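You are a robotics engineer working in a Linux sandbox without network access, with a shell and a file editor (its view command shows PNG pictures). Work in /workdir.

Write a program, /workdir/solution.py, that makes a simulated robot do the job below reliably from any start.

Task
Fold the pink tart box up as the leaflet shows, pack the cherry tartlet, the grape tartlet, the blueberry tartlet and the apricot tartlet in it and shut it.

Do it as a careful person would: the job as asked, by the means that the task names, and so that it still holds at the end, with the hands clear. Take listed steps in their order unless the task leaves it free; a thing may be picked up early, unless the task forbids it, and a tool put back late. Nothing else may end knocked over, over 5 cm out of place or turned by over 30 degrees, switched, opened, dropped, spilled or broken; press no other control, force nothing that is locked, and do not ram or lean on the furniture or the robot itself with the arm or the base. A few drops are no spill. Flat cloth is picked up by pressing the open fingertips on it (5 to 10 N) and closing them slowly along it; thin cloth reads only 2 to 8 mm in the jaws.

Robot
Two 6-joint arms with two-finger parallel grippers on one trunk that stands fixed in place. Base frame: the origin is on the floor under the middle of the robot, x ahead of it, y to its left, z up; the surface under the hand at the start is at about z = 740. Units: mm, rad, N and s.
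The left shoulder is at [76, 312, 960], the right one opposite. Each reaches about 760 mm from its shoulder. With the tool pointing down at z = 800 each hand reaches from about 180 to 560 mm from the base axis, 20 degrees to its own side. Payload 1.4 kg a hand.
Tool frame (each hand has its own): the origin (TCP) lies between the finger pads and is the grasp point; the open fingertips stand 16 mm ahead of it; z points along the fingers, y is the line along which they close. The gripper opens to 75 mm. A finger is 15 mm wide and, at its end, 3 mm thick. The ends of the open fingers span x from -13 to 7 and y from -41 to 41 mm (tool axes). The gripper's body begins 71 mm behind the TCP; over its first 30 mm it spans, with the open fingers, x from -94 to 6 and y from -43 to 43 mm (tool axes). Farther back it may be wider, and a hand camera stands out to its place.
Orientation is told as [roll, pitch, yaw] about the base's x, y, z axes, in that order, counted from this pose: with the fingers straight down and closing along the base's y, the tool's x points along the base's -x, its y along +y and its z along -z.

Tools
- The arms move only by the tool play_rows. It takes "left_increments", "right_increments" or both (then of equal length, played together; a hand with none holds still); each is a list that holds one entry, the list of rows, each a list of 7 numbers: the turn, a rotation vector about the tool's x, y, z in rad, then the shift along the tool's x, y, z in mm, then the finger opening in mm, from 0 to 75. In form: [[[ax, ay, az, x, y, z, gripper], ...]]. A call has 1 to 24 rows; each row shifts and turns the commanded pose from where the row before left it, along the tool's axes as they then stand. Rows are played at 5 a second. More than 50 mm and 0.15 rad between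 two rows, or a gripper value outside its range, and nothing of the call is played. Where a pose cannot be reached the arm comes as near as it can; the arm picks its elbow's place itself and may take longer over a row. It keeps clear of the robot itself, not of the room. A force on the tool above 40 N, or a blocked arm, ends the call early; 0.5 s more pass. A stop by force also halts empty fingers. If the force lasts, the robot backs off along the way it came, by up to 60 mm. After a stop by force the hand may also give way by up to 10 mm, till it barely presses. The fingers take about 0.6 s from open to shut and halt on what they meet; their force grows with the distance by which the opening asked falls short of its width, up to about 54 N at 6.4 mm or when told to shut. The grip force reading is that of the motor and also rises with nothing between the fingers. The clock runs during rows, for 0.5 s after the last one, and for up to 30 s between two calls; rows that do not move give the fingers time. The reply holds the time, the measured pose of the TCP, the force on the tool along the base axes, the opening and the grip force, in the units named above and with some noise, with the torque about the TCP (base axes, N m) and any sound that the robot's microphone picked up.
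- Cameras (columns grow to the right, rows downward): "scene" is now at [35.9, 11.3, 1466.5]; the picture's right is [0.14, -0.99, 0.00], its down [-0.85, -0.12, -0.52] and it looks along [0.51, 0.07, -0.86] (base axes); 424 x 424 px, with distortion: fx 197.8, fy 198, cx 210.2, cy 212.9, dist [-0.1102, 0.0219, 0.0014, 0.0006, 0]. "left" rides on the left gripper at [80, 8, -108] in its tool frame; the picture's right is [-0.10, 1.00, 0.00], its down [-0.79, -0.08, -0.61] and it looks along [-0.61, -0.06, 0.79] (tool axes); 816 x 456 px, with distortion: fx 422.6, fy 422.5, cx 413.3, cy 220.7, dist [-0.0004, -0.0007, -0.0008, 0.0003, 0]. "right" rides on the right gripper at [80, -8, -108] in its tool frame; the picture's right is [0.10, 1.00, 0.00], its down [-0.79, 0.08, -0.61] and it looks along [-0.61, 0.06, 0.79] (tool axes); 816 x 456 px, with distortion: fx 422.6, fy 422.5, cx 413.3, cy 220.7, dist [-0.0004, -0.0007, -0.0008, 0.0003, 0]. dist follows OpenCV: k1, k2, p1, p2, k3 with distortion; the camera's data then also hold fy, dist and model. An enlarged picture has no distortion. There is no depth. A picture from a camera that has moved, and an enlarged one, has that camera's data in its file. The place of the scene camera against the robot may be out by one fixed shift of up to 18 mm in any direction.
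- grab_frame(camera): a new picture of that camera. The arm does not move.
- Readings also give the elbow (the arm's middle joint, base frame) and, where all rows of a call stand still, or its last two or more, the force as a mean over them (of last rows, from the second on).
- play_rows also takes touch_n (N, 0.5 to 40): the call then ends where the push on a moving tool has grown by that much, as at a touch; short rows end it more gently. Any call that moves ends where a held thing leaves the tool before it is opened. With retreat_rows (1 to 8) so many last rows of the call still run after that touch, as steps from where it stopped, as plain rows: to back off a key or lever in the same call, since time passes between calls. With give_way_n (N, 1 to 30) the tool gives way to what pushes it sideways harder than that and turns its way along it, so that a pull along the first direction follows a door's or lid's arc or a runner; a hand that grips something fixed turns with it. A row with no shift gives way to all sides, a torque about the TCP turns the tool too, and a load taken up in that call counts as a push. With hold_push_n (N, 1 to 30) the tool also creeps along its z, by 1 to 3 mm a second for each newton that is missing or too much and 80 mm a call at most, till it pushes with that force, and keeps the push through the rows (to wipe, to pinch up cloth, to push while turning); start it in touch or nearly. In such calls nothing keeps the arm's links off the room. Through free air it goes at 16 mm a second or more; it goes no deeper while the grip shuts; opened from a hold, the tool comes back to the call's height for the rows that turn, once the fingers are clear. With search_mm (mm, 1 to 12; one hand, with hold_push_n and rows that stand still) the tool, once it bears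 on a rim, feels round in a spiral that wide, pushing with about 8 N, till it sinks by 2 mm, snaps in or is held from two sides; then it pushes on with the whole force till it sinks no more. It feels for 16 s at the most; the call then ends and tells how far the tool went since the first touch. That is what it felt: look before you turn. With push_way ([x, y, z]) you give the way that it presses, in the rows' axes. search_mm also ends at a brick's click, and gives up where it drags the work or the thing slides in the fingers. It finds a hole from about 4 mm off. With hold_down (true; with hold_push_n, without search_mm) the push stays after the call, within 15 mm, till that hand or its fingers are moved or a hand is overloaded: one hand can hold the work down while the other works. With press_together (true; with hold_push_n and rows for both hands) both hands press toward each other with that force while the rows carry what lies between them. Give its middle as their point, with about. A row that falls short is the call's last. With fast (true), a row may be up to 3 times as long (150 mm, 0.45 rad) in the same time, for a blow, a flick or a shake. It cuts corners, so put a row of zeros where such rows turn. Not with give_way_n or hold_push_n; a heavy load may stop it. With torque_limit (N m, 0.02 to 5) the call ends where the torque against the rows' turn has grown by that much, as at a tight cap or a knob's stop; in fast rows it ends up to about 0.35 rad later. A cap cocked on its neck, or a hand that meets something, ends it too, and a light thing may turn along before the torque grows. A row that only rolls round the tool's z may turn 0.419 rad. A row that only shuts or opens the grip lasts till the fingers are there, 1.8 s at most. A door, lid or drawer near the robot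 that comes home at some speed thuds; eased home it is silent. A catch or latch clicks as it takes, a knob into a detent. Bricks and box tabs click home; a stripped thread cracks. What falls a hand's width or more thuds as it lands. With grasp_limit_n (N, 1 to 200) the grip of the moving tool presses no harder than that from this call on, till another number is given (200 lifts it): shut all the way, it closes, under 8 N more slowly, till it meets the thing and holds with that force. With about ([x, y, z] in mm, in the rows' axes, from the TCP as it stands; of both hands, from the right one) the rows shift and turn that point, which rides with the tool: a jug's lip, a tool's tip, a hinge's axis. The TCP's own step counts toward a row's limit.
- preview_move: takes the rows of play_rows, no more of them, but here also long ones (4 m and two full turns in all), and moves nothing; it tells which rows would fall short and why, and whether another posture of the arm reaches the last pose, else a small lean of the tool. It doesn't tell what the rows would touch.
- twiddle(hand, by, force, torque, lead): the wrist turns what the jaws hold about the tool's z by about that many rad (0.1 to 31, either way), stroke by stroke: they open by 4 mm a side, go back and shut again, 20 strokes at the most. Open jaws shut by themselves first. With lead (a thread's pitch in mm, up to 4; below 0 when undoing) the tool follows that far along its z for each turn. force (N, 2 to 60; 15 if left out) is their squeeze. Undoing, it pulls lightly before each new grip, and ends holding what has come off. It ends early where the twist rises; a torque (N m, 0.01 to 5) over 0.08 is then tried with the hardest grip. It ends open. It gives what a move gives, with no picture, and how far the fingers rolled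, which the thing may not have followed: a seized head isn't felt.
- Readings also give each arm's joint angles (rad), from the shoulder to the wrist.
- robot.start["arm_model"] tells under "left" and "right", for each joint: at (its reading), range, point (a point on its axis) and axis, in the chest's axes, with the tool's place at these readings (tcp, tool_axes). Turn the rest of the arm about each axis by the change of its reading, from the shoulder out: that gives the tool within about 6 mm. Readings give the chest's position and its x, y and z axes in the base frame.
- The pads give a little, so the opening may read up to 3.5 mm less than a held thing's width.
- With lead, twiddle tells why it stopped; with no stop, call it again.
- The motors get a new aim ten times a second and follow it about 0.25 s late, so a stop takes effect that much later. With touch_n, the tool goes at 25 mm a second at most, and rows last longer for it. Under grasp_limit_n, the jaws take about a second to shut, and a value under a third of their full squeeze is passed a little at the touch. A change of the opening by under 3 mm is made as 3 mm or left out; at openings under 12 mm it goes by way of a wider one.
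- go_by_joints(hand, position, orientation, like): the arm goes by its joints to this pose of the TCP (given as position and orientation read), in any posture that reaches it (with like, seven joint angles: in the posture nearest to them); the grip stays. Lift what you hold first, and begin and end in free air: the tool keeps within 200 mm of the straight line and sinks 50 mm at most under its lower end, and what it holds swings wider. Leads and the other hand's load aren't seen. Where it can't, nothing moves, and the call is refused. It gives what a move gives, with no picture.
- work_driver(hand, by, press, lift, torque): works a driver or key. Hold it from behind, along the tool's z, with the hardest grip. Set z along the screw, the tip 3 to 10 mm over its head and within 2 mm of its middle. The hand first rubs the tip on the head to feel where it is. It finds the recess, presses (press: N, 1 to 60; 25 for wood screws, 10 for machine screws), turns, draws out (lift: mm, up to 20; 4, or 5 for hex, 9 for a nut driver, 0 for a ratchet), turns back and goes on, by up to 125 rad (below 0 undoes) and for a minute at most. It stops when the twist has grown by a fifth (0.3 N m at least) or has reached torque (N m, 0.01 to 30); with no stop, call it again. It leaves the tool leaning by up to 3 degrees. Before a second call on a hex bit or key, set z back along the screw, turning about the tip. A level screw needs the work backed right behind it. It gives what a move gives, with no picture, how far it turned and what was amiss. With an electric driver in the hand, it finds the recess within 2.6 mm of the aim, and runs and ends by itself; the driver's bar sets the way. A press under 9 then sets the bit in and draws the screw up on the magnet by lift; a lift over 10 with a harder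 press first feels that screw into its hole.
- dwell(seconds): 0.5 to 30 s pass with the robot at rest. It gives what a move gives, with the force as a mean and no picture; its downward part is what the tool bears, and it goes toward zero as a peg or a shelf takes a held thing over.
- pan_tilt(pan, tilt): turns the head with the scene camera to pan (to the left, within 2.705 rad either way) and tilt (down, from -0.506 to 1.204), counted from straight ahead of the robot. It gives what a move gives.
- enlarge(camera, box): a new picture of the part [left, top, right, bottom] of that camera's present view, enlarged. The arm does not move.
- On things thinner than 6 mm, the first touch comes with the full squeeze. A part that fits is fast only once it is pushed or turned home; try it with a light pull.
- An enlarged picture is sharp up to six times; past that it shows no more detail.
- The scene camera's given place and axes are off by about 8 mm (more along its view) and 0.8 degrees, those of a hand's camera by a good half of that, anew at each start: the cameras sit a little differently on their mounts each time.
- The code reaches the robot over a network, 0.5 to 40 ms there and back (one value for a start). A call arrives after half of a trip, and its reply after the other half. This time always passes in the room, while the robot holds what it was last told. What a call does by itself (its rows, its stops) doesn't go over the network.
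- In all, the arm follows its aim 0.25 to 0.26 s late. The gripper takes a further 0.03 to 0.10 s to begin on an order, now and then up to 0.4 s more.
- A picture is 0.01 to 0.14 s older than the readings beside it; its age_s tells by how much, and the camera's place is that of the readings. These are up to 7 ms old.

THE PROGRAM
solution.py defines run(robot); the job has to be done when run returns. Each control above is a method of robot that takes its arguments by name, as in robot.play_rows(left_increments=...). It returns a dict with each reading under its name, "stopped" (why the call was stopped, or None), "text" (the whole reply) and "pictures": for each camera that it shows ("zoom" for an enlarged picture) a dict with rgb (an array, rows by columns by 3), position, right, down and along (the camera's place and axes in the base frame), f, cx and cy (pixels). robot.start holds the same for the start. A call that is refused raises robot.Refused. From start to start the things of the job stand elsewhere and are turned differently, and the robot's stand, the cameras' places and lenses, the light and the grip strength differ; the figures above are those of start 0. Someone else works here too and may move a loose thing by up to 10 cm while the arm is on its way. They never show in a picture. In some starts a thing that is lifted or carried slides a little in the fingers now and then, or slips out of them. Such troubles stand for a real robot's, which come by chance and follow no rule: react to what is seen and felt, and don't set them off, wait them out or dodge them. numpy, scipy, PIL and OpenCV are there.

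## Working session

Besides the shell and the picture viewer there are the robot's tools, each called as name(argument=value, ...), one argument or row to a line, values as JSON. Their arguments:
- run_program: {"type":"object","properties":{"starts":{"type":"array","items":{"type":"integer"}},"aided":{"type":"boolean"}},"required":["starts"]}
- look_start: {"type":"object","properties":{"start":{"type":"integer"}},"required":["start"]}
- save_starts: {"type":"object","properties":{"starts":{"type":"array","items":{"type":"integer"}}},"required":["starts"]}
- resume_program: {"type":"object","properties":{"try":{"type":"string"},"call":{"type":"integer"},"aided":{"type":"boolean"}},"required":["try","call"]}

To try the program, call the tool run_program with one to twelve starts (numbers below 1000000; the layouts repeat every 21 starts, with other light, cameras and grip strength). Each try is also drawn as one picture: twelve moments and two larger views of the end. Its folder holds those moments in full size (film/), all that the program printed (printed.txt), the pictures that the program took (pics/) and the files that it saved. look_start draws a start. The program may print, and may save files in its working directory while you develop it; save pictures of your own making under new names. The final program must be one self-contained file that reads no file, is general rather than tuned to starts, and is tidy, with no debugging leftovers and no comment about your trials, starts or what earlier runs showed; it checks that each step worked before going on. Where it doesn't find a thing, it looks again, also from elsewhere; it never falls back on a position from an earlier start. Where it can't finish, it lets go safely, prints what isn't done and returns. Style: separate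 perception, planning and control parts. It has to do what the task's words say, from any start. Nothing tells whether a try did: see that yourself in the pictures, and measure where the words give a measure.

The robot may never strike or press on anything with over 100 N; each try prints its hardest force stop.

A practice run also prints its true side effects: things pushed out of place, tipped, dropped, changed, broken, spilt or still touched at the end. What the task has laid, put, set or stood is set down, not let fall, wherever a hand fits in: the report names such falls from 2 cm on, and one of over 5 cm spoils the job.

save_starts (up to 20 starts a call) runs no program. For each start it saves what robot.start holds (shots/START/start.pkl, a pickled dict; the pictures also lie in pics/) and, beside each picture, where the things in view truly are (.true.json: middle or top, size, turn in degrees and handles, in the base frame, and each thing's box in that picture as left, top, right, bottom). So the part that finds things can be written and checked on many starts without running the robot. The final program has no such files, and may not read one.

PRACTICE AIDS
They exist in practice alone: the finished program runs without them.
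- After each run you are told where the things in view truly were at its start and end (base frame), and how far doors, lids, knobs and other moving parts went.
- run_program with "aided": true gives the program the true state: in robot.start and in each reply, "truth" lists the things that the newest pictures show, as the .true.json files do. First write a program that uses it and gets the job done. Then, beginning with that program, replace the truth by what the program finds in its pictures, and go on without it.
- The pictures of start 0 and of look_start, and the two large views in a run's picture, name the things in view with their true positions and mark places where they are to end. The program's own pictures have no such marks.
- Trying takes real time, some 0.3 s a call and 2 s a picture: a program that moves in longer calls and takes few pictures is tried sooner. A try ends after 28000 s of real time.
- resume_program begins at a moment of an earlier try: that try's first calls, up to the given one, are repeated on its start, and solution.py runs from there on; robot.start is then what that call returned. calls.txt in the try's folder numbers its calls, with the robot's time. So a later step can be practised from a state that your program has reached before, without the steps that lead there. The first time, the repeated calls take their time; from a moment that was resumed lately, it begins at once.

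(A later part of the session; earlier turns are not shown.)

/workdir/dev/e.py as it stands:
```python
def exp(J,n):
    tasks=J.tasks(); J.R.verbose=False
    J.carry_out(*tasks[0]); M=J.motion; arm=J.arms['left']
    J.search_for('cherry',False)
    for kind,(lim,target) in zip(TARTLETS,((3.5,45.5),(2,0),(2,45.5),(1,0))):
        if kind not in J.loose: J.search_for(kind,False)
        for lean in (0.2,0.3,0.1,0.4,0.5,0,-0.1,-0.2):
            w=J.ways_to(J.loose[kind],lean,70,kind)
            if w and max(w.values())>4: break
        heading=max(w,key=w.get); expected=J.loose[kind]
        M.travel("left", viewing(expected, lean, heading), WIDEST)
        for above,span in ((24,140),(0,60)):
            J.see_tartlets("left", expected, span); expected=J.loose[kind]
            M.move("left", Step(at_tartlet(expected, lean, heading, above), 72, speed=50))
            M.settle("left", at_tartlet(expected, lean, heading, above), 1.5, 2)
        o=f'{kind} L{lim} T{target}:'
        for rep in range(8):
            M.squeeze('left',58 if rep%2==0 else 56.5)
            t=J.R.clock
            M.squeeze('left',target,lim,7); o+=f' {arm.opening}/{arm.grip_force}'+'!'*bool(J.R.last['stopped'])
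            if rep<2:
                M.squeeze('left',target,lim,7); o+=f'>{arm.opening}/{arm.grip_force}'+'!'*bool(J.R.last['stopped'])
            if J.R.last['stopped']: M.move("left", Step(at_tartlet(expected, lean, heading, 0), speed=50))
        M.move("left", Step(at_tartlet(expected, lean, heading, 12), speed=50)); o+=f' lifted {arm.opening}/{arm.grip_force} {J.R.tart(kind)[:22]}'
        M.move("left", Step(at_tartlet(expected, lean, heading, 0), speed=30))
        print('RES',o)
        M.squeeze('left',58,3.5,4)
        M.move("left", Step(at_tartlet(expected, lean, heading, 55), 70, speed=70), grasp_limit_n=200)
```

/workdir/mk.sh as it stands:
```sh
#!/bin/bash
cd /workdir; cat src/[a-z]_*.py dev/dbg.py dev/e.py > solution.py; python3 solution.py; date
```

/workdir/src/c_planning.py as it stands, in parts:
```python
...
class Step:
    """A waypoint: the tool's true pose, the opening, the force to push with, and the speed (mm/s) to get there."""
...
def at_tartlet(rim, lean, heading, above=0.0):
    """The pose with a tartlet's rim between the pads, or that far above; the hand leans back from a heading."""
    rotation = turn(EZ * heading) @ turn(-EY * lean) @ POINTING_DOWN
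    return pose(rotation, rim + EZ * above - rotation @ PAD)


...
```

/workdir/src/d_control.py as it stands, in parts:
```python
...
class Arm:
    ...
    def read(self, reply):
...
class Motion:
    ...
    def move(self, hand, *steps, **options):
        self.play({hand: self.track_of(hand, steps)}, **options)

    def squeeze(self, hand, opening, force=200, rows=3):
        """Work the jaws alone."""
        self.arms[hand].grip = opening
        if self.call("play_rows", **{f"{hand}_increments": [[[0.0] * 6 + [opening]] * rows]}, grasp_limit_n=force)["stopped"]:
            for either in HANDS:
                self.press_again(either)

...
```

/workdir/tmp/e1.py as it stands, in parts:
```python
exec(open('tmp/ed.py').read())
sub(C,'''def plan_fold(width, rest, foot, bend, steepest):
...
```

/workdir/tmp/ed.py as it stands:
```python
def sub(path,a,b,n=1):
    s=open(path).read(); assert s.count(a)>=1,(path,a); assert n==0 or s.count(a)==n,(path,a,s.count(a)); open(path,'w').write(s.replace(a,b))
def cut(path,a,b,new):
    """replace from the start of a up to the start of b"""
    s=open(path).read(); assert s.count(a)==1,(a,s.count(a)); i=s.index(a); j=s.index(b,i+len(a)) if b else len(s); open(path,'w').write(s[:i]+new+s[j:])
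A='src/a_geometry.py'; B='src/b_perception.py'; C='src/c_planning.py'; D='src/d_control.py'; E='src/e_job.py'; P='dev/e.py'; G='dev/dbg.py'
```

run_program(
  starts=[51,68,32,75],
  aided=true,
)

```text
start 51: the program ran to its end; ended at 241 s after 161 calls; force stops 0; side effects: none; picture: runs/083_start51/film.png
truly, at the start (base frame, mm): pink tart box middle [460.0, -91.0, 742.0], turned 180.0 degrees; cherry tartlet middle [421.0, 183.0, 762.0], turned 53.0 degrees; pink tart box inside top [460.0, -93.0, 743.0], turned 180.0 degrees; grape tartlet middle [473.0, 251.0, 762.0], turned 76.0 degrees; blueberry tartlet middle [342.0, 244.0, 762.0], turned 99.0 degrees; apricot tartlet middle [394.0, 312.0, 762.0], turned 122.0 degrees; pastry board middle [407.0, 248.0, 746.0], turned 53.0 degrees; pink tart box right side middle [354.0, -91.0, 742.0], turned to -0.0 degrees (shut 90.0, open 0.0); pink tart box right front ear middle [354.0, 21.0, 741.0], turned to 0.0 degrees (shut 90.0, open 0.0); pink tart box inner wall middle [460.0, 75.0, 741.0], turned to -0.0 degrees (shut 90.0, open 0.0); pink tart box wall top middle [460.0, 48.0, 741.0], turned to -0.0 degrees (shut 90.0, open 0.0); pink tart box right back ear middle [354.0, -202.0, 742.0], turned to -0.0 degrees (shut 90.0, open 0.0); pink tart box front wall middle [460.0, 20.0, 741.0], turned to 0.0 degrees (shut 90.0, open 0.0); pink tart box back wall middle [460.0, -203.0, 742.0], turned to -0.0 degrees (shut 90.0, open 0.0); pink tart box left front ear middle [566.0, 21.0, 741.0], turned to 0.0 degrees (shut 90.0, open 0.0); pink tart box right lid wing middle [364.0, -312.0, 741.0], turned to 0.0 degrees (shut 90.0, open 0.0)
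truly, at the end (base frame, mm): pink tart box middle [391.0, -191.0, 742.0], turned 179.0 degrees; cherry tartlet middle [421.0, 182.0, 762.0], turned 53.0 degrees; pink tart box inside top [391.0, -193.0, 743.0], turned 179.0 degrees; grape tartlet middle [473.0, 252.0, 762.0], turned 74.0 degrees; blueberry tartlet middle [342.0, 245.0, 762.0], turned 97.0 degrees; apricot tartlet middle [392.0, 312.0, 762.0], turned 122.0 degrees; pastry board middle [407.0, 247.0, 746.0], turned 53.0 degrees; pink tart box right lid wing middle [291.0, -410.0, 742.0], turned to 0.0 degrees (shut 90.0, open 0.0); pink tart box right back ear middle [283.0, -300.0, 742.0], turned to 0.0 degrees (shut 90.0, open 0.0); pink tart box lid middle [387.0, -409.0, 741.0], turned to 0.0 degrees (shut 90.0, open 0.0); pink tart box lid flap middle [385.0, -510.0, 742.0], turned to 0.0 degrees (shut 90.0, open 0.0); pink tart box back wall middle [389.0, -303.0, 741.0], turned to -0.0 degrees (shut 90.0, open 0.0); pink tart box right side middle [285.0, -190.0, 742.0], turned to 0.0 degrees (shut 90.0, open 0.0); pink tart box left lid wing middle [483.0, -414.0, 742.0], turned to 0.0 degrees (shut 90.0, open 0.0); pink tart box inner wall middle [394.0, -25.0, 742.0], turned to -0.0 degrees (shut 90.0, open 0.0); pink tart box left back ear middle [495.0, -304.0, 742.0], turned to 0.0 degrees (shut 90.0, open 0.0)
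truly, parts that move: pink tart box right side turns from 90 (shut) to 0 (open) degrees: -0 at the start, -0 to -0 on the way, 0 at the end; pink tart box right front ear turns from 90 (shut) to 0 (open) degrees: 0 at the start, 0 to 0 on the way, 0 at the end; pink tart box inner wall turns from 90 (shut) to 0 (open) degrees: -0 at the start, -0 to -0 on the way, -0 at the end; pink tart box wall top turns from 90 (shut) to 0 (open) degrees: -0 at the start, -0 to -0 on the way, -0 at the end; pink tart box right back ear turns from 90 (shut) to 0 (open) degrees: -0 at the start, -0 to -0 on the way, 0 at the end; pink tart box front wall turns from 90 (shut) to 0 (open) degrees: 0 at the start, 0 to 0.1 on the way, 0.1 at the end; pink tart box back wall turns from 90 (shut) to 0 (open) degrees: -0 at the start, -0 to -0 on the way, -0 at the end; pink tart box left front ear turns from 90 (shut) to 0 (open) degrees: 0 at the start, 0 to 0.1 on the way, 0.1 at the end

start 68: the program ran to its end; ended at 241 s after 165 calls; force stops 0; side effects: none; picture: runs/083_start68/film.png
truly, at the start (base frame, mm): pink tart box middle [460.0, -291.0, 742.0], turned 180.0 degrees; cherry tartlet middle [388.0, 201.0, 762.0], turned -144.0 degrees; pink tart box inside top [460.0, -293.0, 743.0], turned 180.0 degrees; grape tartlet middle [318.0, 150.0, 762.0], turned -121.0 degrees; blueberry tartlet middle [446.0, 119.0, 762.0], turned -98.0 degrees; apricot tartlet middle [376.0, 69.0, 762.0], turned -75.0 degrees; pastry board middle [382.0, 135.0, 746.0], turned -144.0 degrees; pink tart box right front ear middle [354.0, -179.0, 741.0], turned to 0.0 degrees (shut 90.0, open 0.0); pink tart box right side middle [354.0, -291.0, 742.0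], turned to -0.0 degrees (shut 90.0, open 0.0); pink tart box wall top middle [460.0, -152.0, 741.0], turned to -0.0 degrees (shut 90.0, open 0.0); pink tart box front wall middle [460.0, -180.0, 741.0], turned to 0.0 degrees (shut 90.0, open 0.0); pink tart box inner wall middle [460.0, -125.0, 741.0], turned to -0.0 degrees (shut 90.0, open 0.0); pink tart box right back ear middle [354.0, -402.0, 742.0], turned to -0.0 degrees (shut 90.0, open 0.0); pink tart box left front ear middle [566.0, -179.0, 741.0], turned to 0.0 degrees (shut 90.0, open 0.0); pink tart box back wall middle [460.0, -403.0, 742.0], turned to -0.0 degrees (shut 90.0, open 0.0); pink tart box left side middle [566.0, -292.0, 742.0], turned to -0.0 degrees (shut 90.0, open 0.0)
truly, at the end (base frame, mm): pink tart box middle [386.0, -189.0, 742.0], turned -178.0 degrees; cherry tartlet middle [387.0, 200.0, 762.0], turned -147.0 degrees; pink tart box inside top [386.0, -191.0, 743.0], turned -178.0 degrees; grape tartlet middle [319.0, 152.0, 762.0], turned -122.0 degrees; blueberry tartlet middle [445.0, 116.0, 762.0], turned -100.0 degrees; apricot tartlet middle [374.0, 69.0, 762.0], turned -76.0 degrees; pastry board middle [382.0, 134.0, 746.0], turned -145.0 degrees; pink tart box inner wall middle [380.0, -22.0, 742.0], turned to 0.0 degrees (shut 90.0, open 0.0); pink tart box wall top middle [381.0, -50.0, 742.0], turned to -0.0 degrees (shut 90.0, open 0.0); pink tart box front wall middle [382.0, -78.0, 742.0], turned to 0.0 degrees (shut 90.0, open 0.0); pink tart box right front ear middle [276.0, -80.0, 742.0], turned to 0.0 degrees (shut 90.0, open 0.0); pink tart box left front ear middle [488.0, -73.0, 742.0], turned to -0.0 degrees (shut 90.0, open 0.0); pink tart box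 right lid wing middle [297.0, -412.0, 742.0], turned to 0.0 degrees (shut 90.0, open 0.0); pink tart box right back ear middle [283.0, -303.0, 742.0], turned to 0.1 degrees (shut 90.0, open 0.0); pink tart box lid middle [393.0, -406.0, 741.0], turned to -0.0 degrees (shut 90.0, open 0.0); pink tart box lid flap middle [396.0, -507.0, 742.0], turned to 0.0 degrees (shut 90.0, open 0.0)
truly, parts that move: pink tart box right front ear turns from 90 (shut) to 0 (open) degrees: 0 at the start, 0 to 0 on the way, 0 at the end; pink tart box right side turns from 90 (shut) to 0 (open) degrees: -0 at the start, -0 to -0 on the way, 0 at the end; pink tart box wall top turns from 90 (shut) to 0 (open) degrees: -0 at the start, -0 to -0 on the way, -0 at the end; pink tart box front wall turns from 90 (shut) to 0 (open) degrees: 0 at the start, 0 to 0 on the way, 0 at the end; pink tart box inner wall turns from 90 (shut) to 0 (open) degrees: -0 at the start, -0 to -0 on the way, 0 at the end; pink tart box right back ear turns from 90 (shut) to 0 (open) degrees: -0 at the start, -0 to 0.1 on the way, 0.1 at the end; pink tart box left front ear turns from 90 (shut) to 0 (open) degrees: 0 at the start, 0 to 0 on the way, -0 at the end; pink tart box back wall turns from 90 (shut) to 0 (open) degrees: -0 at the start, -0 to -0 on the way, 0 at the end

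start 32: the program crashed; ended at 189 s after 132 calls; force stops 0; side effects: none; picture: runs/083_start32/film.png
truly, at the start (base frame, mm): pink tart box middle [360.0, -191.0, 742.0], turned 180.0 degrees; cherry tartlet middle [347.0, 256.0, 762.0], turned 153.0 degrees; pink tart box inside top [360.0, -193.0, 743.0], turned 180.0 degrees; grape tartlet middle [270.0, 295.0, 762.0], turned 176.0 degrees; blueberry tartlet middle [301.0, 167.0, 762.0], turned -161.0 degrees; apricot tartlet middle [225.0, 206.0, 762.0], turned -138.0 degrees; pink tart box front wall middle [360.0, -80.0, 741.0], turned to 0.0 degrees (shut 90.0, open 0.0); pink tart box right front ear middle [254.0, -79.0, 741.0], turned to 0.0 degrees (shut 90.0, open 0.0); pink tart box wall top middle [360.0, -52.0, 741.0], turned to -0.0 degrees (shut 90.0, open 0.0); pink tart box right side middle [254.0, -191.0, 742.0], turned to -0.0 degrees (shut 90.0, open 0.0); pink tart box inner wall middle [360.0, -25.0, 741.0], turned to -0.0 degrees (shut 90.0, open 0.0); pink tart box left front ear middle [466.0, -79.0, 741.0], turned to 0.0 degrees (shut 90.0, open 0.0); pink tart box left side middle [466.0, -191.0, 742.0], turned to -0.0 degrees (shut 90.0, open 0.0); pastry board middle [286.0, 231.0, 746.0], turned 153.0 degrees; pink tart box back wall middle [360.0, -303.0, 742.0], turned to -0.0 degrees (shut 90.0, open 0.0); pink tart box right back ear middle [254.0, -302.0, 742.0], turned to -0.0 degrees (shut 90.0, open 0.0)
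truly, at the end (base frame, mm): pink tart box middle [411.0, -181.0, 742.0], turned 179.0 degrees; cherry tartlet middle [348.0, 256.0, 762.0], turned 151.0 degrees; pink tart box inside top [411.0, -182.0, 743.0], turned 179.0 degrees; grape tartlet middle [269.0, 292.0, 762.0], turned 176.0 degrees; blueberry tartlet middle [311.0, 159.0, 762.0], turned -159.0 degrees; apricot tartlet middle [225.0, 206.0, 762.0], turned -138.0 degrees; pastry board middle [286.0, 231.0, 746.0], turned 153.0 degrees; pink tart box right lid wing middle [312.0, -400.0, 742.0], turned to 0.0 degrees (shut 90.0, open 0.0); pink tart box inner wall middle [412.0, -14.0, 742.0], turned to 0.0 degrees (shut 90.0, open 0.0); pink tart box right front ear middle [306.0, -67.0, 742.0], turned to 0.0 degrees (shut 90.0, open 0.0); pink tart box wall top middle [412.0, -41.0, 742.0], turned to 0.0 degrees (shut 90.0, open 0.0); pink tart box right back ear middle [304.0, -290.0, 742.0], turned to 0.0 degrees (shut 90.0, open 0.0); pink tart box lid middle [408.0, -398.0, 741.0], turned to 0.0 degrees (shut 90.0, open 0.0); pink tart box front wall middle [412.0, -69.0, 742.0], turned to 0.0 degrees (shut 90.0, open 0.0); pink tart box lid flap middle [407.0, -499.0, 742.0], turned to 0.0 degrees (shut 90.0, open 0.0); pink tart box back wall middle [410.0, -292.0, 741.0], turned to -0.0 degrees (shut 90.0, open 0.0)
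truly, parts that move: pink tart box front wall turns from 90 (shut) to 0 (open) degrees: 0 at the start, 0 to 0 on the way, 0 at the end; pink tart box right front ear turns from 90 (shut) to 0 (open) degrees: 0 at the start, 0 to 0 on the way, 0 at the end; pink tart box wall top turns from 90 (shut) to 0 (open) degrees: -0 at the start, -0 to -0 on the way, 0 at the end; pink tart box right side turns from 90 (shut) to 0 (open) degrees: -0 at the start, -0 to -0 on the way, 0 at the end; pink tart box inner wall turns from 90 (shut) to 0 (open) degrees: -0 at the start, -0 to -0 on the way, 0 at the end; pink tart box left front ear turns from 90 (shut) to 0 (open) degrees: 0 at the start, 0 to 0 on the way, 0 at the end; pink tart box left side turns from 90 (shut) to 0 (open) degrees: -0 at the start, -0 to -0 on the way, 0 at the end; pink tart box back wall turns from 90 (shut) to 0 (open) degrees: -0 at the start, -0 to -0 on the way, -0 at the end
Traceback (most recent call last):
  File "solution.py", line 2411, in run
    try: exp(J,resumed(J))
         ~~~^^^^^^^^^^^^^^
  File "solution.py", line 2425, in exp
    heading=max(w,key=w.get); expected=J.loose[kind]
ValueError: max() iterable argument is empty

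start 75: the program ran to its end; ended at 239 s after 162 calls; force stops 0; side effects: cherry tartlet broken; picture: runs/083_start75/film.png
truly, at the start (base frame, mm): pink tart box middle [510.0, -142.0, 742.0], turned 180.0 degrees; cherry tartlet middle [628.0, 162.0, 762.0], turned 96.0 degrees; pink tart box inside top [510.0, -143.0, 743.0], turned 180.0 degrees; grape tartlet middle [619.0, 248.0, 762.0], turned 119.0 degrees; blueberry tartlet middle [528.0, 151.0, 762.0], turned 142.0 degrees; apricot tartlet middle [519.0, 237.0, 762.0], turned 165.0 degrees; pink tart box right front ear middle [404.0, -29.0, 741.0], turned to 0.0 degrees (shut 90.0, open 0.0); pink tart box right side middle [404.0, -141.0, 742.0], turned to -0.0 degrees (shut 90.0, open 0.0); pink tart box right back ear middle [404.0, -252.0, 742.0], turned to -0.0 degrees (shut 90.0, open 0.0); pink tart box front wall middle [510.0, -30.0, 741.0], turned to 0.0 degrees (shut 90.0, open 0.0); pink tart box wall top middle [510.0, -2.0, 741.0], turned to -0.0 degrees (shut 90.0, open 0.0); pink tart box inner wall middle [510.0, 25.0, 741.0], turned to -0.0 degrees (shut 90.0, open 0.0); pink tart box back wall middle [510.0, -253.0, 742.0], turned to -0.0 degrees (shut 90.0, open 0.0); pink tart box right lid wing middle [414.0, -362.0, 741.0], turned to 0.0 degrees (shut 90.0, open 0.0); pink tart box left front ear middle [616.0, -29.0, 741.0], turned to 0.0 degrees (shut 90.0, open 0.0); pink tart box left side middle [616.0, -142.0, 742.0], turned to -0.0 degrees (shut 90.0, open 0.0)
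truly, at the end (base frame, mm): pink tart box middle [400.0, -174.0, 742.0], turned 180.0 degrees; cherry tartlet middle [631.0, 164.0, 762.0], turned 96.0 degrees; pink tart box inside top [400.0, -175.0, 743.0], turned 180.0 degrees; grape tartlet middle [619.0, 244.0, 762.0], turned 120.0 degrees; blueberry tartlet middle [529.0, 153.0, 762.0], turned 141.0 degrees; apricot tartlet middle [517.0, 237.0, 762.0], turned 167.0 degrees; pastry board middle [573.0, 200.0, 746.0], turned 96.0 degrees; pink tart box right lid wing middle [303.0, -394.0, 742.0], turned to 0.0 degrees (shut 90.0, open 0.0); pink tart box right back ear middle [293.0, -284.0, 742.0], turned to 0.1 degrees (shut 90.0, open 0.0); pink tart box lid middle [399.0, -391.0, 742.0], turned to -0.0 degrees (shut 90.0, open 0.0); pink tart box lid flap middle [399.0, -492.0, 741.0], turned to 0.0 degrees (shut 90.0, open 0.0); pink tart box inner wall middle [400.0, -7.0, 742.0], turned to 0.0 degrees (shut 90.0, open 0.0); pink tart box back wall middle [399.0, -285.0, 742.0], turned to 0.0 degrees (shut 90.0, open 0.0); pink tart box wall top middle [400.0, -35.0, 742.0], turned to 0.0 degrees (shut 90.0, open 0.0); pink tart box left front ear middle [506.0, -62.0, 742.0], turned to 0.0 degrees (shut 90.0, open 0.0); pink tart box right side middle [293.0, -174.0, 742.0], turned to 0.0 degrees (shut 90.0, open 0.0)
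truly, parts that move: pink tart box right front ear turns from 90 (shut) to 0 (open) degrees: 0 at the start, 0 to 0.1 on the way, 0.1 at the end; pink tart box right side turns from 90 (shut) to 0 (open) degrees: -0 at the start, -0 to -0 on the way, 0 at the end; pink tart box right back ear turns from 90 (shut) to 0 (open) degrees: -0 at the start, -0 to 0.1 on the way, 0.1 at the end; pink tart box front wall turns from 90 (shut) to 0 (open) degrees: 0 at the start, 0 to 0 on the way, 0 at the end; pink tart box wall top turns from 90 (shut) to 0 (open) degrees: -0 at the start, -0 to -0 on the way, 0 at the end; pink tart box inner wall turns from 90 (shut) to 0 (open) degrees: -0 at the start, -0 to -0 on the way, 0 at the end; pink tart box back wall turns from 90 (shut) to 0 (open) degrees: -0 at the start, -0 to -0 on the way, 0 at the end; pink tart box right lid wing turns from 90 (shut) to 0 (open) degrees: 0 at the start, 0 to 0 on the way, 0 at the end
```

```bash
cd /workdir; grep -h "RES\|FAILED\|END" runs/083_*/out.txt
```

```text
RES cherry L3.5 T45.5: 47.6/1.8>47.6/2.3 45.5/3.9!>45.5/3.1 47.2/2.5 46.3/2.2 44.8/3.9! 45.6/3.5! 44.7/3.7! 45.6/2.8! lifted 45.6/3.4 [348.0, 256.0, 773.0] 
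RES grape L2 T0: 48.1/1.3>48.1/2.1 48.5/1.6>48.4/1.5 47.9/1.4 45.1/3.8 47.5/1.6 45.0/3.4 47.4/1.9 44.8/3.6 lifted 44.8/3.7 [281.0, 291.0, 783.0] 
RES blueberry L2 T45.5: 48.2/1.8>48.2/1.6 45.6/3.3!>45.6/3.3 45.3/3.4! 48.6/1.4 45.9/3.4 45.5/3.1! 46.9/1.5 46.4/2.2 lifted 46.4/1.9 [319.0, 155.0, 780.0] 
END 132 189.0 (411,-181,2)y-1 
RES cherry L3.5 T45.5: 47.6/2.2>47.6/1.8 46.7/3.5>46.7/3.3 47.3/2.5 45.5/3.8! 47.3/2.4 47.0/3.0 44.4/4.0! 46.7/2.3 lifted 46.7/3.0 [422.0, 182.0, 775.0] 
RES grape L2 T0: 47.3/2.4>47.3/2.2 48.7/1.7>48.7/1.8 47.3/2.4 48.7/2.0 47.3/1.9 48.7/2.3 47.3/2.2 48.7/1.7 lifted 48.7/2.1 [473.0, 252.0, 775.0] 
RES blueberry L2 T45.5: 47.3/2.6>47.3/2.5 48.7/1.4>48.7/1.3 46.4/3.0! 48.7/1.7 46.4/3.0 49.0/1.5 47.6/2.3 49.0/1.4 lifted 49.0/2.3 [347.0, 244.0, 775.0] 
RES apricot L1 T0: 51.0/1.1>51.0/0.6 47.0/3.0>47.0/2.4 51.0/1.0 47.6/2.7 50.8/0.9 51.0/0.9 51.3/0.7 47.6/2.9 lifted 47.6/2.5 [396.0, 312.0, 778.0] 
END 161 241.4 (391,-191,2)y-1 
RES cherry L3.5 T45.5: 46.2/3.5>46.2/3.5 46.2/2.2>46.2/2.9 45.4/3.2! 46.2/3.2 45.6/3.7! 46.4/3.2 46.0/3.3! 46.2/2.8 lifted 46.2/3.1 [391.0, 199.0, 777.0] 
RES grape L2 T0: 47.7/2.5>47.7/2.6 48.9/1.4>48.9/2.0 47.7/3.4 48.9/1.7 47.7/3.2 48.9/1.6 47.7/2.8 48.9/2.4 lifted 48.9/2.2 [318.0, 153.0, 770.0] 
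RES blueberry L2 T45.5: 47.7/2.5>47.7/2.6 48.9/1.9>48.9/1.7 47.5/2.9 48.9/2.0 47.5/2.5 48.7/2.0 48.3/1.8 48.7/2.1 lifted 48.7/2.0 [445.0, 118.0, 773.0] 
RES apricot L1 T0: 50.8/1.2>51.0/1.5 48.1/2.4>48.1/2.6 51.2/0.8 48.3/2.0 51.4/0.7 49.8/1.6 51.0/0.6 51.2/1.3 lifted 51.0/1.1 [378.0, 66.0, 779.0] i
END 165 241.1 (386,-189,2)y2 
RES cherry L3.5 T45.5: 44.2/4.6!>44.2/4.1 46.0/2.5!>46.0/2.7 46.2/2.5 45.2/2.7! 44.5/3.7! 46.0/0.6! 45.5/1.0! 43.0/2.5! lifted 45.2/0.9 [629.0, 164.0, 767.0] 
RES grape L2 T0: 47.5/1.7>47.5/2.0 44.2/3.2>44.2/3.6 47.8/1.4 45.5/2.7 47.0/2.3 48.5/1.9 48.0/1.8 46.5/2.2 lifted 46.5/2.0 [618.0, 244.0, 771.0] 
RES blueberry L2 T45.5: 48.5/1.5>48.5/0.7 44.2/4.2!>44.2/4.3 48.8/1.5 47.2/2.0 47.8/2.0 45.0/2.9! 47.5/1.6 46.5/2.8 lifted 46.5/2.4 [526.0, 153.0, 771.0] 
RES apricot L1 T0: 46.0/2.9>46.0/2.3 49.2/1.6>49.2/1.2 47.5/2.1 49.0/0.9 45.8/2.7 42.8/4.9 48.2/1.3 48.5/1.1 lifted 48.5/1.0 [520.0, 236.0, 773.0] 
END 162 238.8 (400,-174,2)y0 
```

```bash
cd /workdir; python3 - <<'E'
exec(open('tmp/ed.py').read())
sub(P,'((3.5,45.5),(2,0),(2,45.5),(1,0))','((2,0),(1.4,0),(2,47),(2,44))')
sub(P,"        heading=max(w,key=w.get)","        if not w: continue\n        heading=max(w,key=w.get)")
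cut(P,"        for rep in range(8):","        M.move(\"left\", Step(at_tartlet(expected, lean, heading, 12)","""        for rep in range(30):
            M.squeeze('left',58,lim,3)
            M.squeeze('left',target,lim,7); o+=f' {arm.opening}/{arm.grip_force}'+'!'*bool(J.R.last['stopped'])
""")
E
cat dev/e.py | sed -n 15,30p; ./mk.sh
```

```text
            M.move("left", Step(at_tartlet(expected, lean, heading, above), 72, speed=50))
            M.settle("left", at_tartlet(expected, lean, heading, above), 1.5, 2)
        o=f'{kind} L{lim} T{target}:'
        for rep in range(30):
            M.squeeze('left',58,lim,3)
            M.squeeze('left',target,lim,7); o+=f' {arm.opening}/{arm.grip_force}'+'!'*bool(J.R.last['stopped'])
        M.move("left", Step(at_tartlet(expected, lean, heading, 12), speed=50)); o+=f' lifted {arm.opening}/{arm.grip_force} {J.R.tart(kind)[:22]}'
        M.move("left", Step(at_tartlet(expected, lean, heading, 0), speed=30))
        print('RES',o)
        M.squeeze('left',58,3.5,4)
        M.move("left", Step(at_tartlet(expected, lean, heading, 55), 70, speed=70), grasp_limit_n=200)
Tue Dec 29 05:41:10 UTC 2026
```

run_program(
  starts=[75,32,33,28,25],
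  aided=true,
)

```text
start 75: the program ran to its end; ended at 560 s after 330 calls; force stops 0; side effects: none; picture: runs/084_start75/film.png
truly, at the start (base frame, mm): pink tart box middle [510.0, -142.0, 742.0], turned 180.0 degrees; cherry tartlet middle [628.0, 162.0, 762.0], turned 96.0 degrees; pink tart box inside top [510.0, -143.0, 743.0], turned 180.0 degrees; grape tartlet middle [619.0, 248.0, 762.0], turned 119.0 degrees; blueberry tartlet middle [528.0, 151.0, 762.0], turned 142.0 degrees; apricot tartlet middle [519.0, 237.0, 762.0], turned 165.0 degrees; pink tart box right front ear middle [404.0, -29.0, 741.0], turned to 0.0 degrees (shut 90.0, open 0.0); pink tart box right side middle [404.0, -141.0, 742.0], turned to -0.0 degrees (shut 90.0, open 0.0); pink tart box right back ear middle [404.0, -252.0, 742.0], turned to -0.0 degrees (shut 90.0, open 0.0); pink tart box front wall middle [510.0, -30.0, 741.0], turned to 0.0 degrees (shut 90.0, open 0.0); pink tart box wall top middle [510.0, -2.0, 741.0], turned to -0.0 degrees (shut 90.0, open 0.0); pink tart box inner wall middle [510.0, 25.0, 741.0], turned to -0.0 degrees (shut 90.0, open 0.0); pink tart box back wall middle [510.0, -253.0, 742.0], turned to -0.0 degrees (shut 90.0, open 0.0); pink tart box right lid wing middle [414.0, -362.0, 741.0], turned to 0.0 degrees (shut 90.0, open 0.0); pink tart box left front ear middle [616.0, -29.0, 741.0], turned to 0.0 degrees (shut 90.0, open 0.0); pink tart box left side middle [616.0, -142.0, 742.0], turned to -0.0 degrees (shut 90.0, open 0.0)
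truly, at the end (base frame, mm): pink tart box middle [395.0, -183.0, 742.0], turned 179.0 degrees; cherry tartlet middle [641.0, 180.0, 762.0], turned 102.0 degrees; pink tart box inside top [395.0, -185.0, 743.0], turned 179.0 degrees; grape tartlet middle [616.0, 239.0, 762.0], turned 122.0 degrees; blueberry tartlet middle [549.0, 166.0, 762.0], turned 145.0 degrees; apricot tartlet middle [529.0, 249.0, 762.0], turned 173.0 degrees; pastry board middle [586.0, 221.0, 746.0], turned 102.0 degrees; pink tart box right lid wing middle [296.0, -402.0, 742.0], turned to 0.0 degrees (shut 90.0, open 0.0); pink tart box right back ear middle [287.0, -293.0, 742.0], turned to 0.0 degrees (shut 90.0, open 0.0); pink tart box lid middle [392.0, -400.0, 742.0], turned to -0.0 degrees (shut 90.0, open 0.0); pink tart box lid flap middle [391.0, -502.0, 741.0], turned to 0.0 degrees (shut 90.0, open 0.0); pink tart box back wall middle [393.0, -294.0, 742.0], turned to 0.0 degrees (shut 90.0, open 0.0); pink tart box inner wall middle [397.0, -16.0, 742.0], turned to 0.0 degrees (shut 90.0, open 0.0); pink tart box right side middle [288.0, -182.0, 742.0], turned to 0.0 degrees (shut 90.0, open 0.0); pink tart box left lid wing middle [488.0, -405.0, 742.0], turned to 0.0 degrees (shut 90.0, open 0.0); pink tart box wall top middle [396.0, -44.0, 742.0], turned to 0.0 degrees (shut 90.0, open 0.0)
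truly, parts that move: pink tart box right front ear turns from 90 (shut) to 0 (open) degrees: 0 at the start, 0 to 0 on the way, 0 at the end; pink tart box right side turns from 90 (shut) to 0 (open) degrees: -0 at the start, -0 to -0 on the way, 0 at the end; pink tart box right back ear turns from 90 (shut) to 0 (open) degrees: -0 at the start, -0 to -0 on the way, 0 at the end; pink tart box front wall turns from 90 (shut) to 0 (open) degrees: 0 at the start, 0 to 0 on the way, 0 at the end; pink tart box wall top turns from 90 (shut) to 0 (open) degrees: -0 at the start, -0 to -0 on the way, 0 at the end; pink tart box inner wall turns from 90 (shut) to 0 (open) degrees: -0 at the start, -0 to -0 on the way, 0 at the end; pink tart box back wall turns from 90 (shut) to 0 (open) degrees: -0 at the start, -0 to -0 on the way, 0 at the end; pink tart box right lid wing turns from 90 (shut) to 0 (open) degrees: 0 at the start, 0 to 0 on the way, 0 at the end

start 32: the program ran to its end; ended at 405 s after 251 calls; force stops 0; side effects: blueberry tartlet broken; picture: runs/084_start32/film.png
truly, at the start (base frame, mm): pink tart box middle [360.0, -191.0, 742.0], turned 180.0 degrees; cherry tartlet middle [347.0, 256.0, 762.0], turned 153.0 degrees; pink tart box inside top [360.0, -193.0, 743.0], turned 180.0 degrees; grape tartlet middle [270.0, 295.0, 762.0], turned 176.0 degrees; blueberry tartlet middle [301.0, 167.0, 762.0], turned -161.0 degrees; apricot tartlet middle [225.0, 206.0, 762.0], turned -138.0 degrees; pink tart box front wall middle [360.0, -80.0, 741.0], turned to 0.0 degrees (shut 90.0, open 0.0); pink tart box right front ear middle [254.0, -79.0, 741.0], turned to 0.0 degrees (shut 90.0, open 0.0); pink tart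 box wall top middle [360.0, -52.0, 741.0], turned to -0.0 degrees (shut 90.0, open 0.0); pink tart box right side middle [254.0, -191.0, 742.0], turned to -0.0 degrees (shut 90.0, open 0.0); pink tart box inner wall middle [360.0, -25.0, 741.0], turned to -0.0 degrees (shut 90.0, open 0.0); pink tart box left front ear middle [466.0, -79.0, 741.0], turned to 0.0 degrees (shut 90.0, open 0.0); pink tart box left side middle [466.0, -191.0, 742.0], turned to -0.0 degrees (shut 90.0, open 0.0); pastry board middle [286.0, 231.0, 746.0], turned 153.0 degrees; pink tart box back wall middle [360.0, -303.0, 742.0], turned to -0.0 degrees (shut 90.0, open 0.0); pink tart box right back ear middle [254.0, -302.0, 742.0], turned to -0.0 degrees (shut 90.0, open 0.0)
truly, at the end (base frame, mm): pink tart box middle [414.0, -180.0, 742.0], turned 179.0 degrees; cherry tartlet middle [320.0, 250.0, 762.0], turned 153.0 degrees; pink tart box inside top [414.0, -181.0, 743.0], turned 179.0 degrees; grape tartlet middle [268.0, 295.0, 762.0], turned 176.0 degrees; blueberry tartlet middle [304.0, 167.0, 762.0], turned -162.0 degrees; apricot tartlet middle [224.0, 206.0, 762.0], turned -138.0 degrees; pastry board middle [286.0, 231.0, 746.0], turned 153.0 degrees; pink tart box right lid wing middle [315.0, -399.0, 742.0], turned to 0.0 degrees (shut 90.0, open 0.0); pink tart box inner wall middle [416.0, -13.0, 742.0], turned to 0.0 degrees (shut 90.0, open 0.0); pink tart box right front ear middle [309.0, -66.0, 742.0], turned to 0.0 degrees (shut 90.0, open 0.0); pink tart box wall top middle [416.0, -41.0, 742.0], turned to -0.0 degrees (shut 90.0, open 0.0); pink tart box right back ear middle [306.0, -289.0, 742.0], turned to 0.0 degrees (shut 90.0, open 0.0); pink tart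 box lid middle [411.0, -397.0, 741.0], turned to 0.0 degrees (shut 90.0, open 0.0); pink tart box front wall middle [415.0, -68.0, 742.0], turned to 0.0 degrees (shut 90.0, open 0.0); pink tart box lid flap middle [409.0, -498.0, 741.0], turned to 0.0 degrees (shut 90.0, open 0.0); pink tart box back wall middle [412.0, -291.0, 741.0], turned to -0.0 degrees (shut 90.0, open 0.0)
truly, parts that move: pink tart box front wall turns from 90 (shut) to 0 (open) degrees: 0 at the start, 0 to 0 on the way, 0 at the end; pink tart box right front ear turns from 90 (shut) to 0 (open) degrees: 0 at the start, 0 to 0 on the way, 0 at the end; pink tart box wall top turns from 90 (shut) to 0 (open) degrees: -0 at the start, -0 to -0 on the way, -0 at the end; pink tart box right side turns from 90 (shut) to 0 (open) degrees: -0 at the start, -0 to -0 on the way, 0 at the end; pink tart box inner wall turns from 90 (shut) to 0 (open) degrees: -0 at the start, -0 to -0 on the way, 0 at the end; pink tart box left front ear turns from 90 (shut) to 0 (open) degrees: 0 at the start, 0 to 0 on the way, -0 at the end; pink tart box left side turns from 90 (shut) to 0 (open) degrees: -0 at the start, -0 to -0 on the way, 0 at the end; pink tart box back wall turns from 90 (shut) to 0 (open) degrees: -0 at the start, -0 to -0 on the way, -0 at the end

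start 33: the program ran to its end; ended at 549 s after 331 calls; force stops 0; side effects: none; picture: runs/084_start33/film.png
truly, at the start (base frame, mm): pink tart box middle [510.0, -142.0, 742.0], turned 180.0 degrees; cherry tartlet middle [628.0, 162.0, 762.0], turned 96.0 degrees; pink tart box inside top [510.0, -143.0, 743.0], turned 180.0 degrees; grape tartlet middle [619.0, 248.0, 762.0], turned 119.0 degrees; blueberry tartlet middle [528.0, 151.0, 762.0], turned 142.0 degrees; apricot tartlet middle [519.0, 237.0, 762.0], turned 165.0 degrees; pink tart box right front ear middle [404.0, -29.0, 741.0], turned to 0.0 degrees (shut 90.0, open 0.0); pink tart box right side middle [404.0, -141.0, 742.0], turned to -0.0 degrees (shut 90.0, open 0.0); pink tart box right back ear middle [404.0, -252.0, 742.0], turned to -0.0 degrees (shut 90.0, open 0.0); pink tart box front wall middle [510.0, -30.0, 741.0], turned to 0.0 degrees (shut 90.0, open 0.0); pink tart box wall top middle [510.0, -2.0, 741.0], turned to -0.0 degrees (shut 90.0, open 0.0); pink tart box inner wall middle [510.0, 25.0, 741.0], turned to -0.0 degrees (shut 90.0, open 0.0); pink tart box back wall middle [510.0, -253.0, 742.0], turned to -0.0 degrees (shut 90.0, open 0.0); pink tart box right lid wing middle [414.0, -362.0, 741.0], turned to 0.0 degrees (shut 90.0, open 0.0); pink tart box left front ear middle [616.0, -29.0, 741.0], turned to 0.0 degrees (shut 90.0, open 0.0); pink tart box left side middle [616.0, -142.0, 742.0], turned to -0.0 degrees (shut 90.0, open 0.0)
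truly, at the end (base frame, mm): pink tart box middle [391.0, -196.0, 742.0], turned 180.0 degrees; cherry tartlet middle [632.0, 161.0, 762.0], turned 95.0 degrees; pink tart box inside top [391.0, -198.0, 743.0], turned 180.0 degrees; grape tartlet middle [625.0, 254.0, 762.0], turned 120.0 degrees; blueberry tartlet middle [527.0, 150.0, 762.0], turned 140.0 degrees; apricot tartlet middle [521.0, 231.0, 762.0], turned 163.0 degrees; pastry board middle [573.0, 200.0, 746.0], turned 96.0 degrees; pink tart box right lid wing middle [295.0, -417.0, 742.0], turned to 0.0 degrees (shut 90.0, open 0.0); pink tart box right back ear middle [285.0, -307.0, 742.0], turned to 0.0 degrees (shut 90.0, open 0.0); pink tart box lid middle [391.0, -413.0, 741.0], turned to 0.0 degrees (shut 90.0, open 0.0); pink tart box lid flap middle [391.0, -515.0, 741.0], turned to 0.0 degrees (shut 90.0, open 0.0); pink tart box back wall middle [391.0, -307.0, 741.0], turned to -0.0 degrees (shut 90.0, open 0.0); pink tart box inner wall middle [391.0, -30.0, 742.0], turned to 0.0 degrees (shut 90.0, open 0.0); pink tart box right side middle [285.0, -196.0, 742.0], turned to 0.0 degrees (shut 90.0, open 0.0); pink tart box wall top middle [391.0, -57.0, 742.0], turned to 0.0 degrees (shut 90.0, open 0.0); pink tart box left front ear middle [497.0, -84.0, 742.0], turned to 0.0 degrees (shut 90.0, open 0.0)
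truly, parts that move: pink tart box right front ear turns from 90 (shut) to 0 (open) degrees: 0 at the start, 0 to 0 on the way, 0 at the end; pink tart box right side turns from 90 (shut) to 0 (open) degrees: -0 at the start, -0 to -0 on the way, 0 at the end; pink tart box right back ear turns from 90 (shut) to 0 (open) degrees: -0 at the start, -0 to -0 on the way, 0 at the end; pink tart box front wall turns from 90 (shut) to 0 (open) degrees: 0 at the start, 0 to 0 on the way, 0 at the end; pink tart box wall top turns from 90 (shut) to 0 (open) degrees: -0 at the start, -0 to -0 on the way, 0 at the end; pink tart box inner wall turns from 90 (shut) to 0 (open) degrees: -0 at the start, -0 to -0 on the way, 0 at the end; pink tart box back wall turns from 90 (shut) to 0 (open) degrees: -0 at the start, -0 to -0 on the way, -0 at the end; pink tart box right lid wing turns from 90 (shut) to 0 (open) degrees: 0 at the start, 0 to 0 on the way, 0 at the end

start 28: the program ran to its end; ended at 559 s after 332 calls; force stops 0; side effects: none; picture: runs/084_start28/film.png
truly, at the start (base frame, mm): pink tart box middle [360.0, -191.0, 742.0], turned 180.0 degrees; cherry tartlet middle [369.0, 180.0, 762.0], turned 80.0 degrees; pink tart box inside top [360.0, -193.0, 743.0], turned 180.0 degrees; grape tartlet middle [383.0, 265.0, 762.0], turned 103.0 degrees; blueberry tartlet middle [270.0, 197.0, 762.0], turned 126.0 degrees; apricot tartlet middle [285.0, 282.0, 762.0], turned 149.0 degrees; pink tart box right front ear middle [254.0, -79.0, 741.0], turned to 0.0 degrees (shut 90.0, open 0.0); pink tart box front wall middle [360.0, -80.0, 741.0], turned to 0.0 degrees (shut 90.0, open 0.0); pink tart box wall top middle [360.0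, -52.0, 741.0], turned to -0.0 degrees (shut 90.0, open 0.0); pink tart box inner wall middle [360.0, -25.0, 741.0], turned to -0.0 degrees (shut 90.0, open 0.0); pink tart box right side middle [254.0, -191.0, 742.0], turned to -0.0 degrees (shut 90.0, open 0.0); pastry board middle [327.0, 231.0, 746.0], turned 80.0 degrees; pink tart box left front ear middle [466.0, -79.0, 741.0], turned to 0.0 degrees (shut 90.0, open 0.0); pink tart box right back ear middle [254.0, -302.0, 742.0], turned to -0.0 degrees (shut 90.0, open 0.0); pink tart box left side middle [466.0, -191.0, 742.0], turned to -0.0 degrees (shut 90.0, open 0.0); pink tart box back wall middle [360.0, -303.0, 742.0], turned to -0.0 degrees (shut 90.0, open 0.0)
truly, at the end (base frame, mm): pink tart box middle [390.0, -189.0, 742.0], turned 180.0 degrees; cherry tartlet middle [378.0, 182.0, 762.0], turned 83.0 degrees; pink tart box inside top [390.0, -191.0, 743.0], turned 180.0 degrees; grape tartlet middle [384.0, 264.0, 762.0], turned 101.0 degrees; blueberry tartlet middle [269.0, 202.0, 762.0], turned 130.0 degrees; apricot tartlet middle [291.0, 277.0, 762.0], turned 148.0 degrees; pastry board middle [327.0, 231.0, 746.0], turned 81.0 degrees; pink tart box right lid wing middle [293.0, -409.0, 742.0], turned to 0.0 degrees (shut 90.0, open 0.0); pink tart box right back ear middle [283.0, -299.0, 742.0], turned to 0.1 degrees (shut 90.0, open 0.0); pink tart box lid middle [389.0, -406.0, 742.0], turned to -0.0 degrees (shut 90.0, open 0.0); pink tart box lid flap middle [388.0, -508.0, 741.0], turned to 0.0 degrees (shut 90.0, open 0.0); pink tart box back wall middle [389.0, -300.0, 742.0], turned to 0.0 degrees (shut 90.0, open 0.0); pink tart box right side middle [283.0, -189.0,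 742.0], turned to 0.0 degrees (shut 90.0, open 0.0); pink tart box left lid wing middle [485.0, -410.0, 742.0], turned to 0.0 degrees (shut 90.0, open 0.0); pink tart box inner wall middle [390.0, -22.0, 742.0], turned to 0.0 degrees (shut 90.0, open 0.0); pink tart box wall top middle [390.0, -50.0, 742.0], turned to 0.0 degrees (shut 90.0, open 0.0)
truly, parts that move: pink tart box right front ear turns from 90 (shut) to 0 (open) degrees: 0 at the start, 0 to 0 on the way, 0 at the end; pink tart box front wall turns from 90 (shut) to 0 (open) degrees: 0 at the start, 0 to 0 on the way, 0 at the end; pink tart box wall top turns from 90 (shut) to 0 (open) degrees: -0 at the start, -0 to -0 on the way, 0 at the end; pink tart box inner wall turns from 90 (shut) to 0 (open) degrees: -0 at the start, -0 to -0 on the way, 0 at the end; pink tart box right side turns from 90 (shut) to 0 (open) degrees: -0 at the start, -0 to -0 on the way, 0 at the end; pink tart box left front ear turns from 90 (shut) to 0 (open) degrees: 0 at the start, 0 to 0 on the way, 0 at the end; pink tart box right back ear turns from 90 (shut) to 0 (open) degrees: -0 at the start, -0 to 0.1 on the way, 0.1 at the end; pink tart box left side turns from 90 (shut) to 0 (open) degrees: -0 at the start, -0 to -0 on the way, 0 at the end

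start 25: the program ran to its end; ended at 640 s after 332 calls; force stops 0; side effects: blueberry tartlet broken; picture: runs/084_start25/film.png
truly, at the start (base frame, mm): pink tart box middle [410.0, -241.0, 742.0], turned 180.0 degrees; cherry tartlet middle [407.0, 191.0, 762.0], turned 151.0 degrees; pink tart box inside top [410.0, -243.0, 743.0], turned 180.0 degrees; grape tartlet middle [332.0, 232.0, 762.0], turned 174.0 degrees; blueberry tartlet middle [359.0, 103.0, 762.0], turned -163.0 degrees; apricot tartlet middle [284.0, 145.0, 762.0], turned -140.0 degrees; pastry board middle [345.0, 168.0, 746.0], turned 151.0 degrees; pink tart box right front ear middle [304.0, -129.0, 741.0], turned to 0.0 degrees (shut 90.0, open 0.0); pink tart box right side middle [304.0, -241.0, 742.0], turned to -0.0 degrees (shut 90.0, open 0.0); pink tart box front wall middle [410.0, -130.0, 741.0], turned to 0.0 degrees (shut 90.0, open 0.0); pink tart box wall top middle [410.0, -102.0, 741.0], turned to -0.0 degrees (shut 90.0, open 0.0); pink tart box inner wall middle [410.0, -75.0, 741.0], turned to -0.0 degrees (shut 90.0, open 0.0); pink tart box left front ear middle [516.0, -129.0, 741.0], turned to 0.0 degrees (shut 90.0, open 0.0); pink tart box right back ear middle [304.0, -352.0, 742.0], turned to -0.0 degrees (shut 90.0, open 0.0); pink tart box left side middle [516.0, -242.0, 742.0], turned to -0.0 degrees (shut 90.0, open 0.0); pink tart box back wall middle [410.0, -353.0, 742.0], turned to -0.0 degrees (shut 90.0, open 0.0)
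truly, at the end (base frame, mm): pink tart box middle [396.0, -189.0, 741.0], turned -179.0 degrees; cherry tartlet middle [406.0, 191.0, 762.0], turned 151.0 degrees; pink tart box inside top [396.0, -191.0, 743.0], turned -179.0 degrees; grape tartlet middle [347.0, 173.0, 762.0], turned 172.0 degrees; blueberry tartlet middle [359.0, 102.0, 762.0], turned -161.0 degrees; apricot tartlet middle [282.0, 139.0, 762.0], turned -144.0 degrees; pastry board middle [345.0, 168.0, 746.0], turned 151.0 degrees; pink tart box inner wall middle [394.0, -22.0, 742.0], turned to 0.0 degrees (shut 90.0, open 0.0); pink tart box right lid wing middle [303.0, -411.0, 742.0], turned to 0.0 degrees (shut 90.0, open 0.0); pink tart box right front ear middle [289.0, -78.0, 742.0], turned to 0.0 degrees (shut 90.0, open 0.0); pink tart box wall top middle [394.0, -50.0, 742.0], turned to 0.0 degrees (shut 90.0, open 0.0); pink tart box right back ear middle [291.0, -301.0, 742.0], turned to 0.1 degrees (shut 90.0, open 0.0); pink tart box front wall middle [395.0, -78.0, 742.0], turned to 0.0 degrees (shut 90.0, open 0.0); pink tart box lid middle [399.0, -406.0, 741.0], turned to 0.0 degrees (shut 90.0, open 0.0); pink tart box lid flap middle [400.0, -508.0, 741.0], turned to 0.0 degrees (shut 90.0, open 0.0); pink tart box back wall middle [397.0, -300.0, 741.0], turned to -0.0 degrees (shut 90.0, open 0.0)
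truly, parts that move: pink tart box right front ear turns from 90 (shut) to 0 (open) degrees: 0 at the start, 0 to 0 on the way, 0 at the end; pink tart box right side turns from 90 (shut) to 0 (open) degrees: -0 at the start, -0 to -0 on the way, 0 at the end; pink tart box front wall turns from 90 (shut) to 0 (open) degrees: 0 at the start, 0 to 0 on the way, 0 at the end; pink tart box wall top turns from 90 (shut) to 0 (open) degrees: -0 at the start, -0 to -0 on the way, 0 at the end; pink tart box inner wall turns from 90 (shut) to 0 (open) degrees: -0 at the start, -0 to -0 on the way, 0 at the end; pink tart box left front ear turns from 90 (shut) to 0 (open) degrees: 0 at the start, 0 to 0 on the way, 0 at the end; pink tart box right back ear turns from 90 (shut) to 0 (open) degrees: -0 at the start, -0 to 0.1 on the way, 0.1 at the end; pink tart box left side turns from 90 (shut) to 0 (open) degrees: -0 at the start, -0 to -0 on the way, 0 at the end
```

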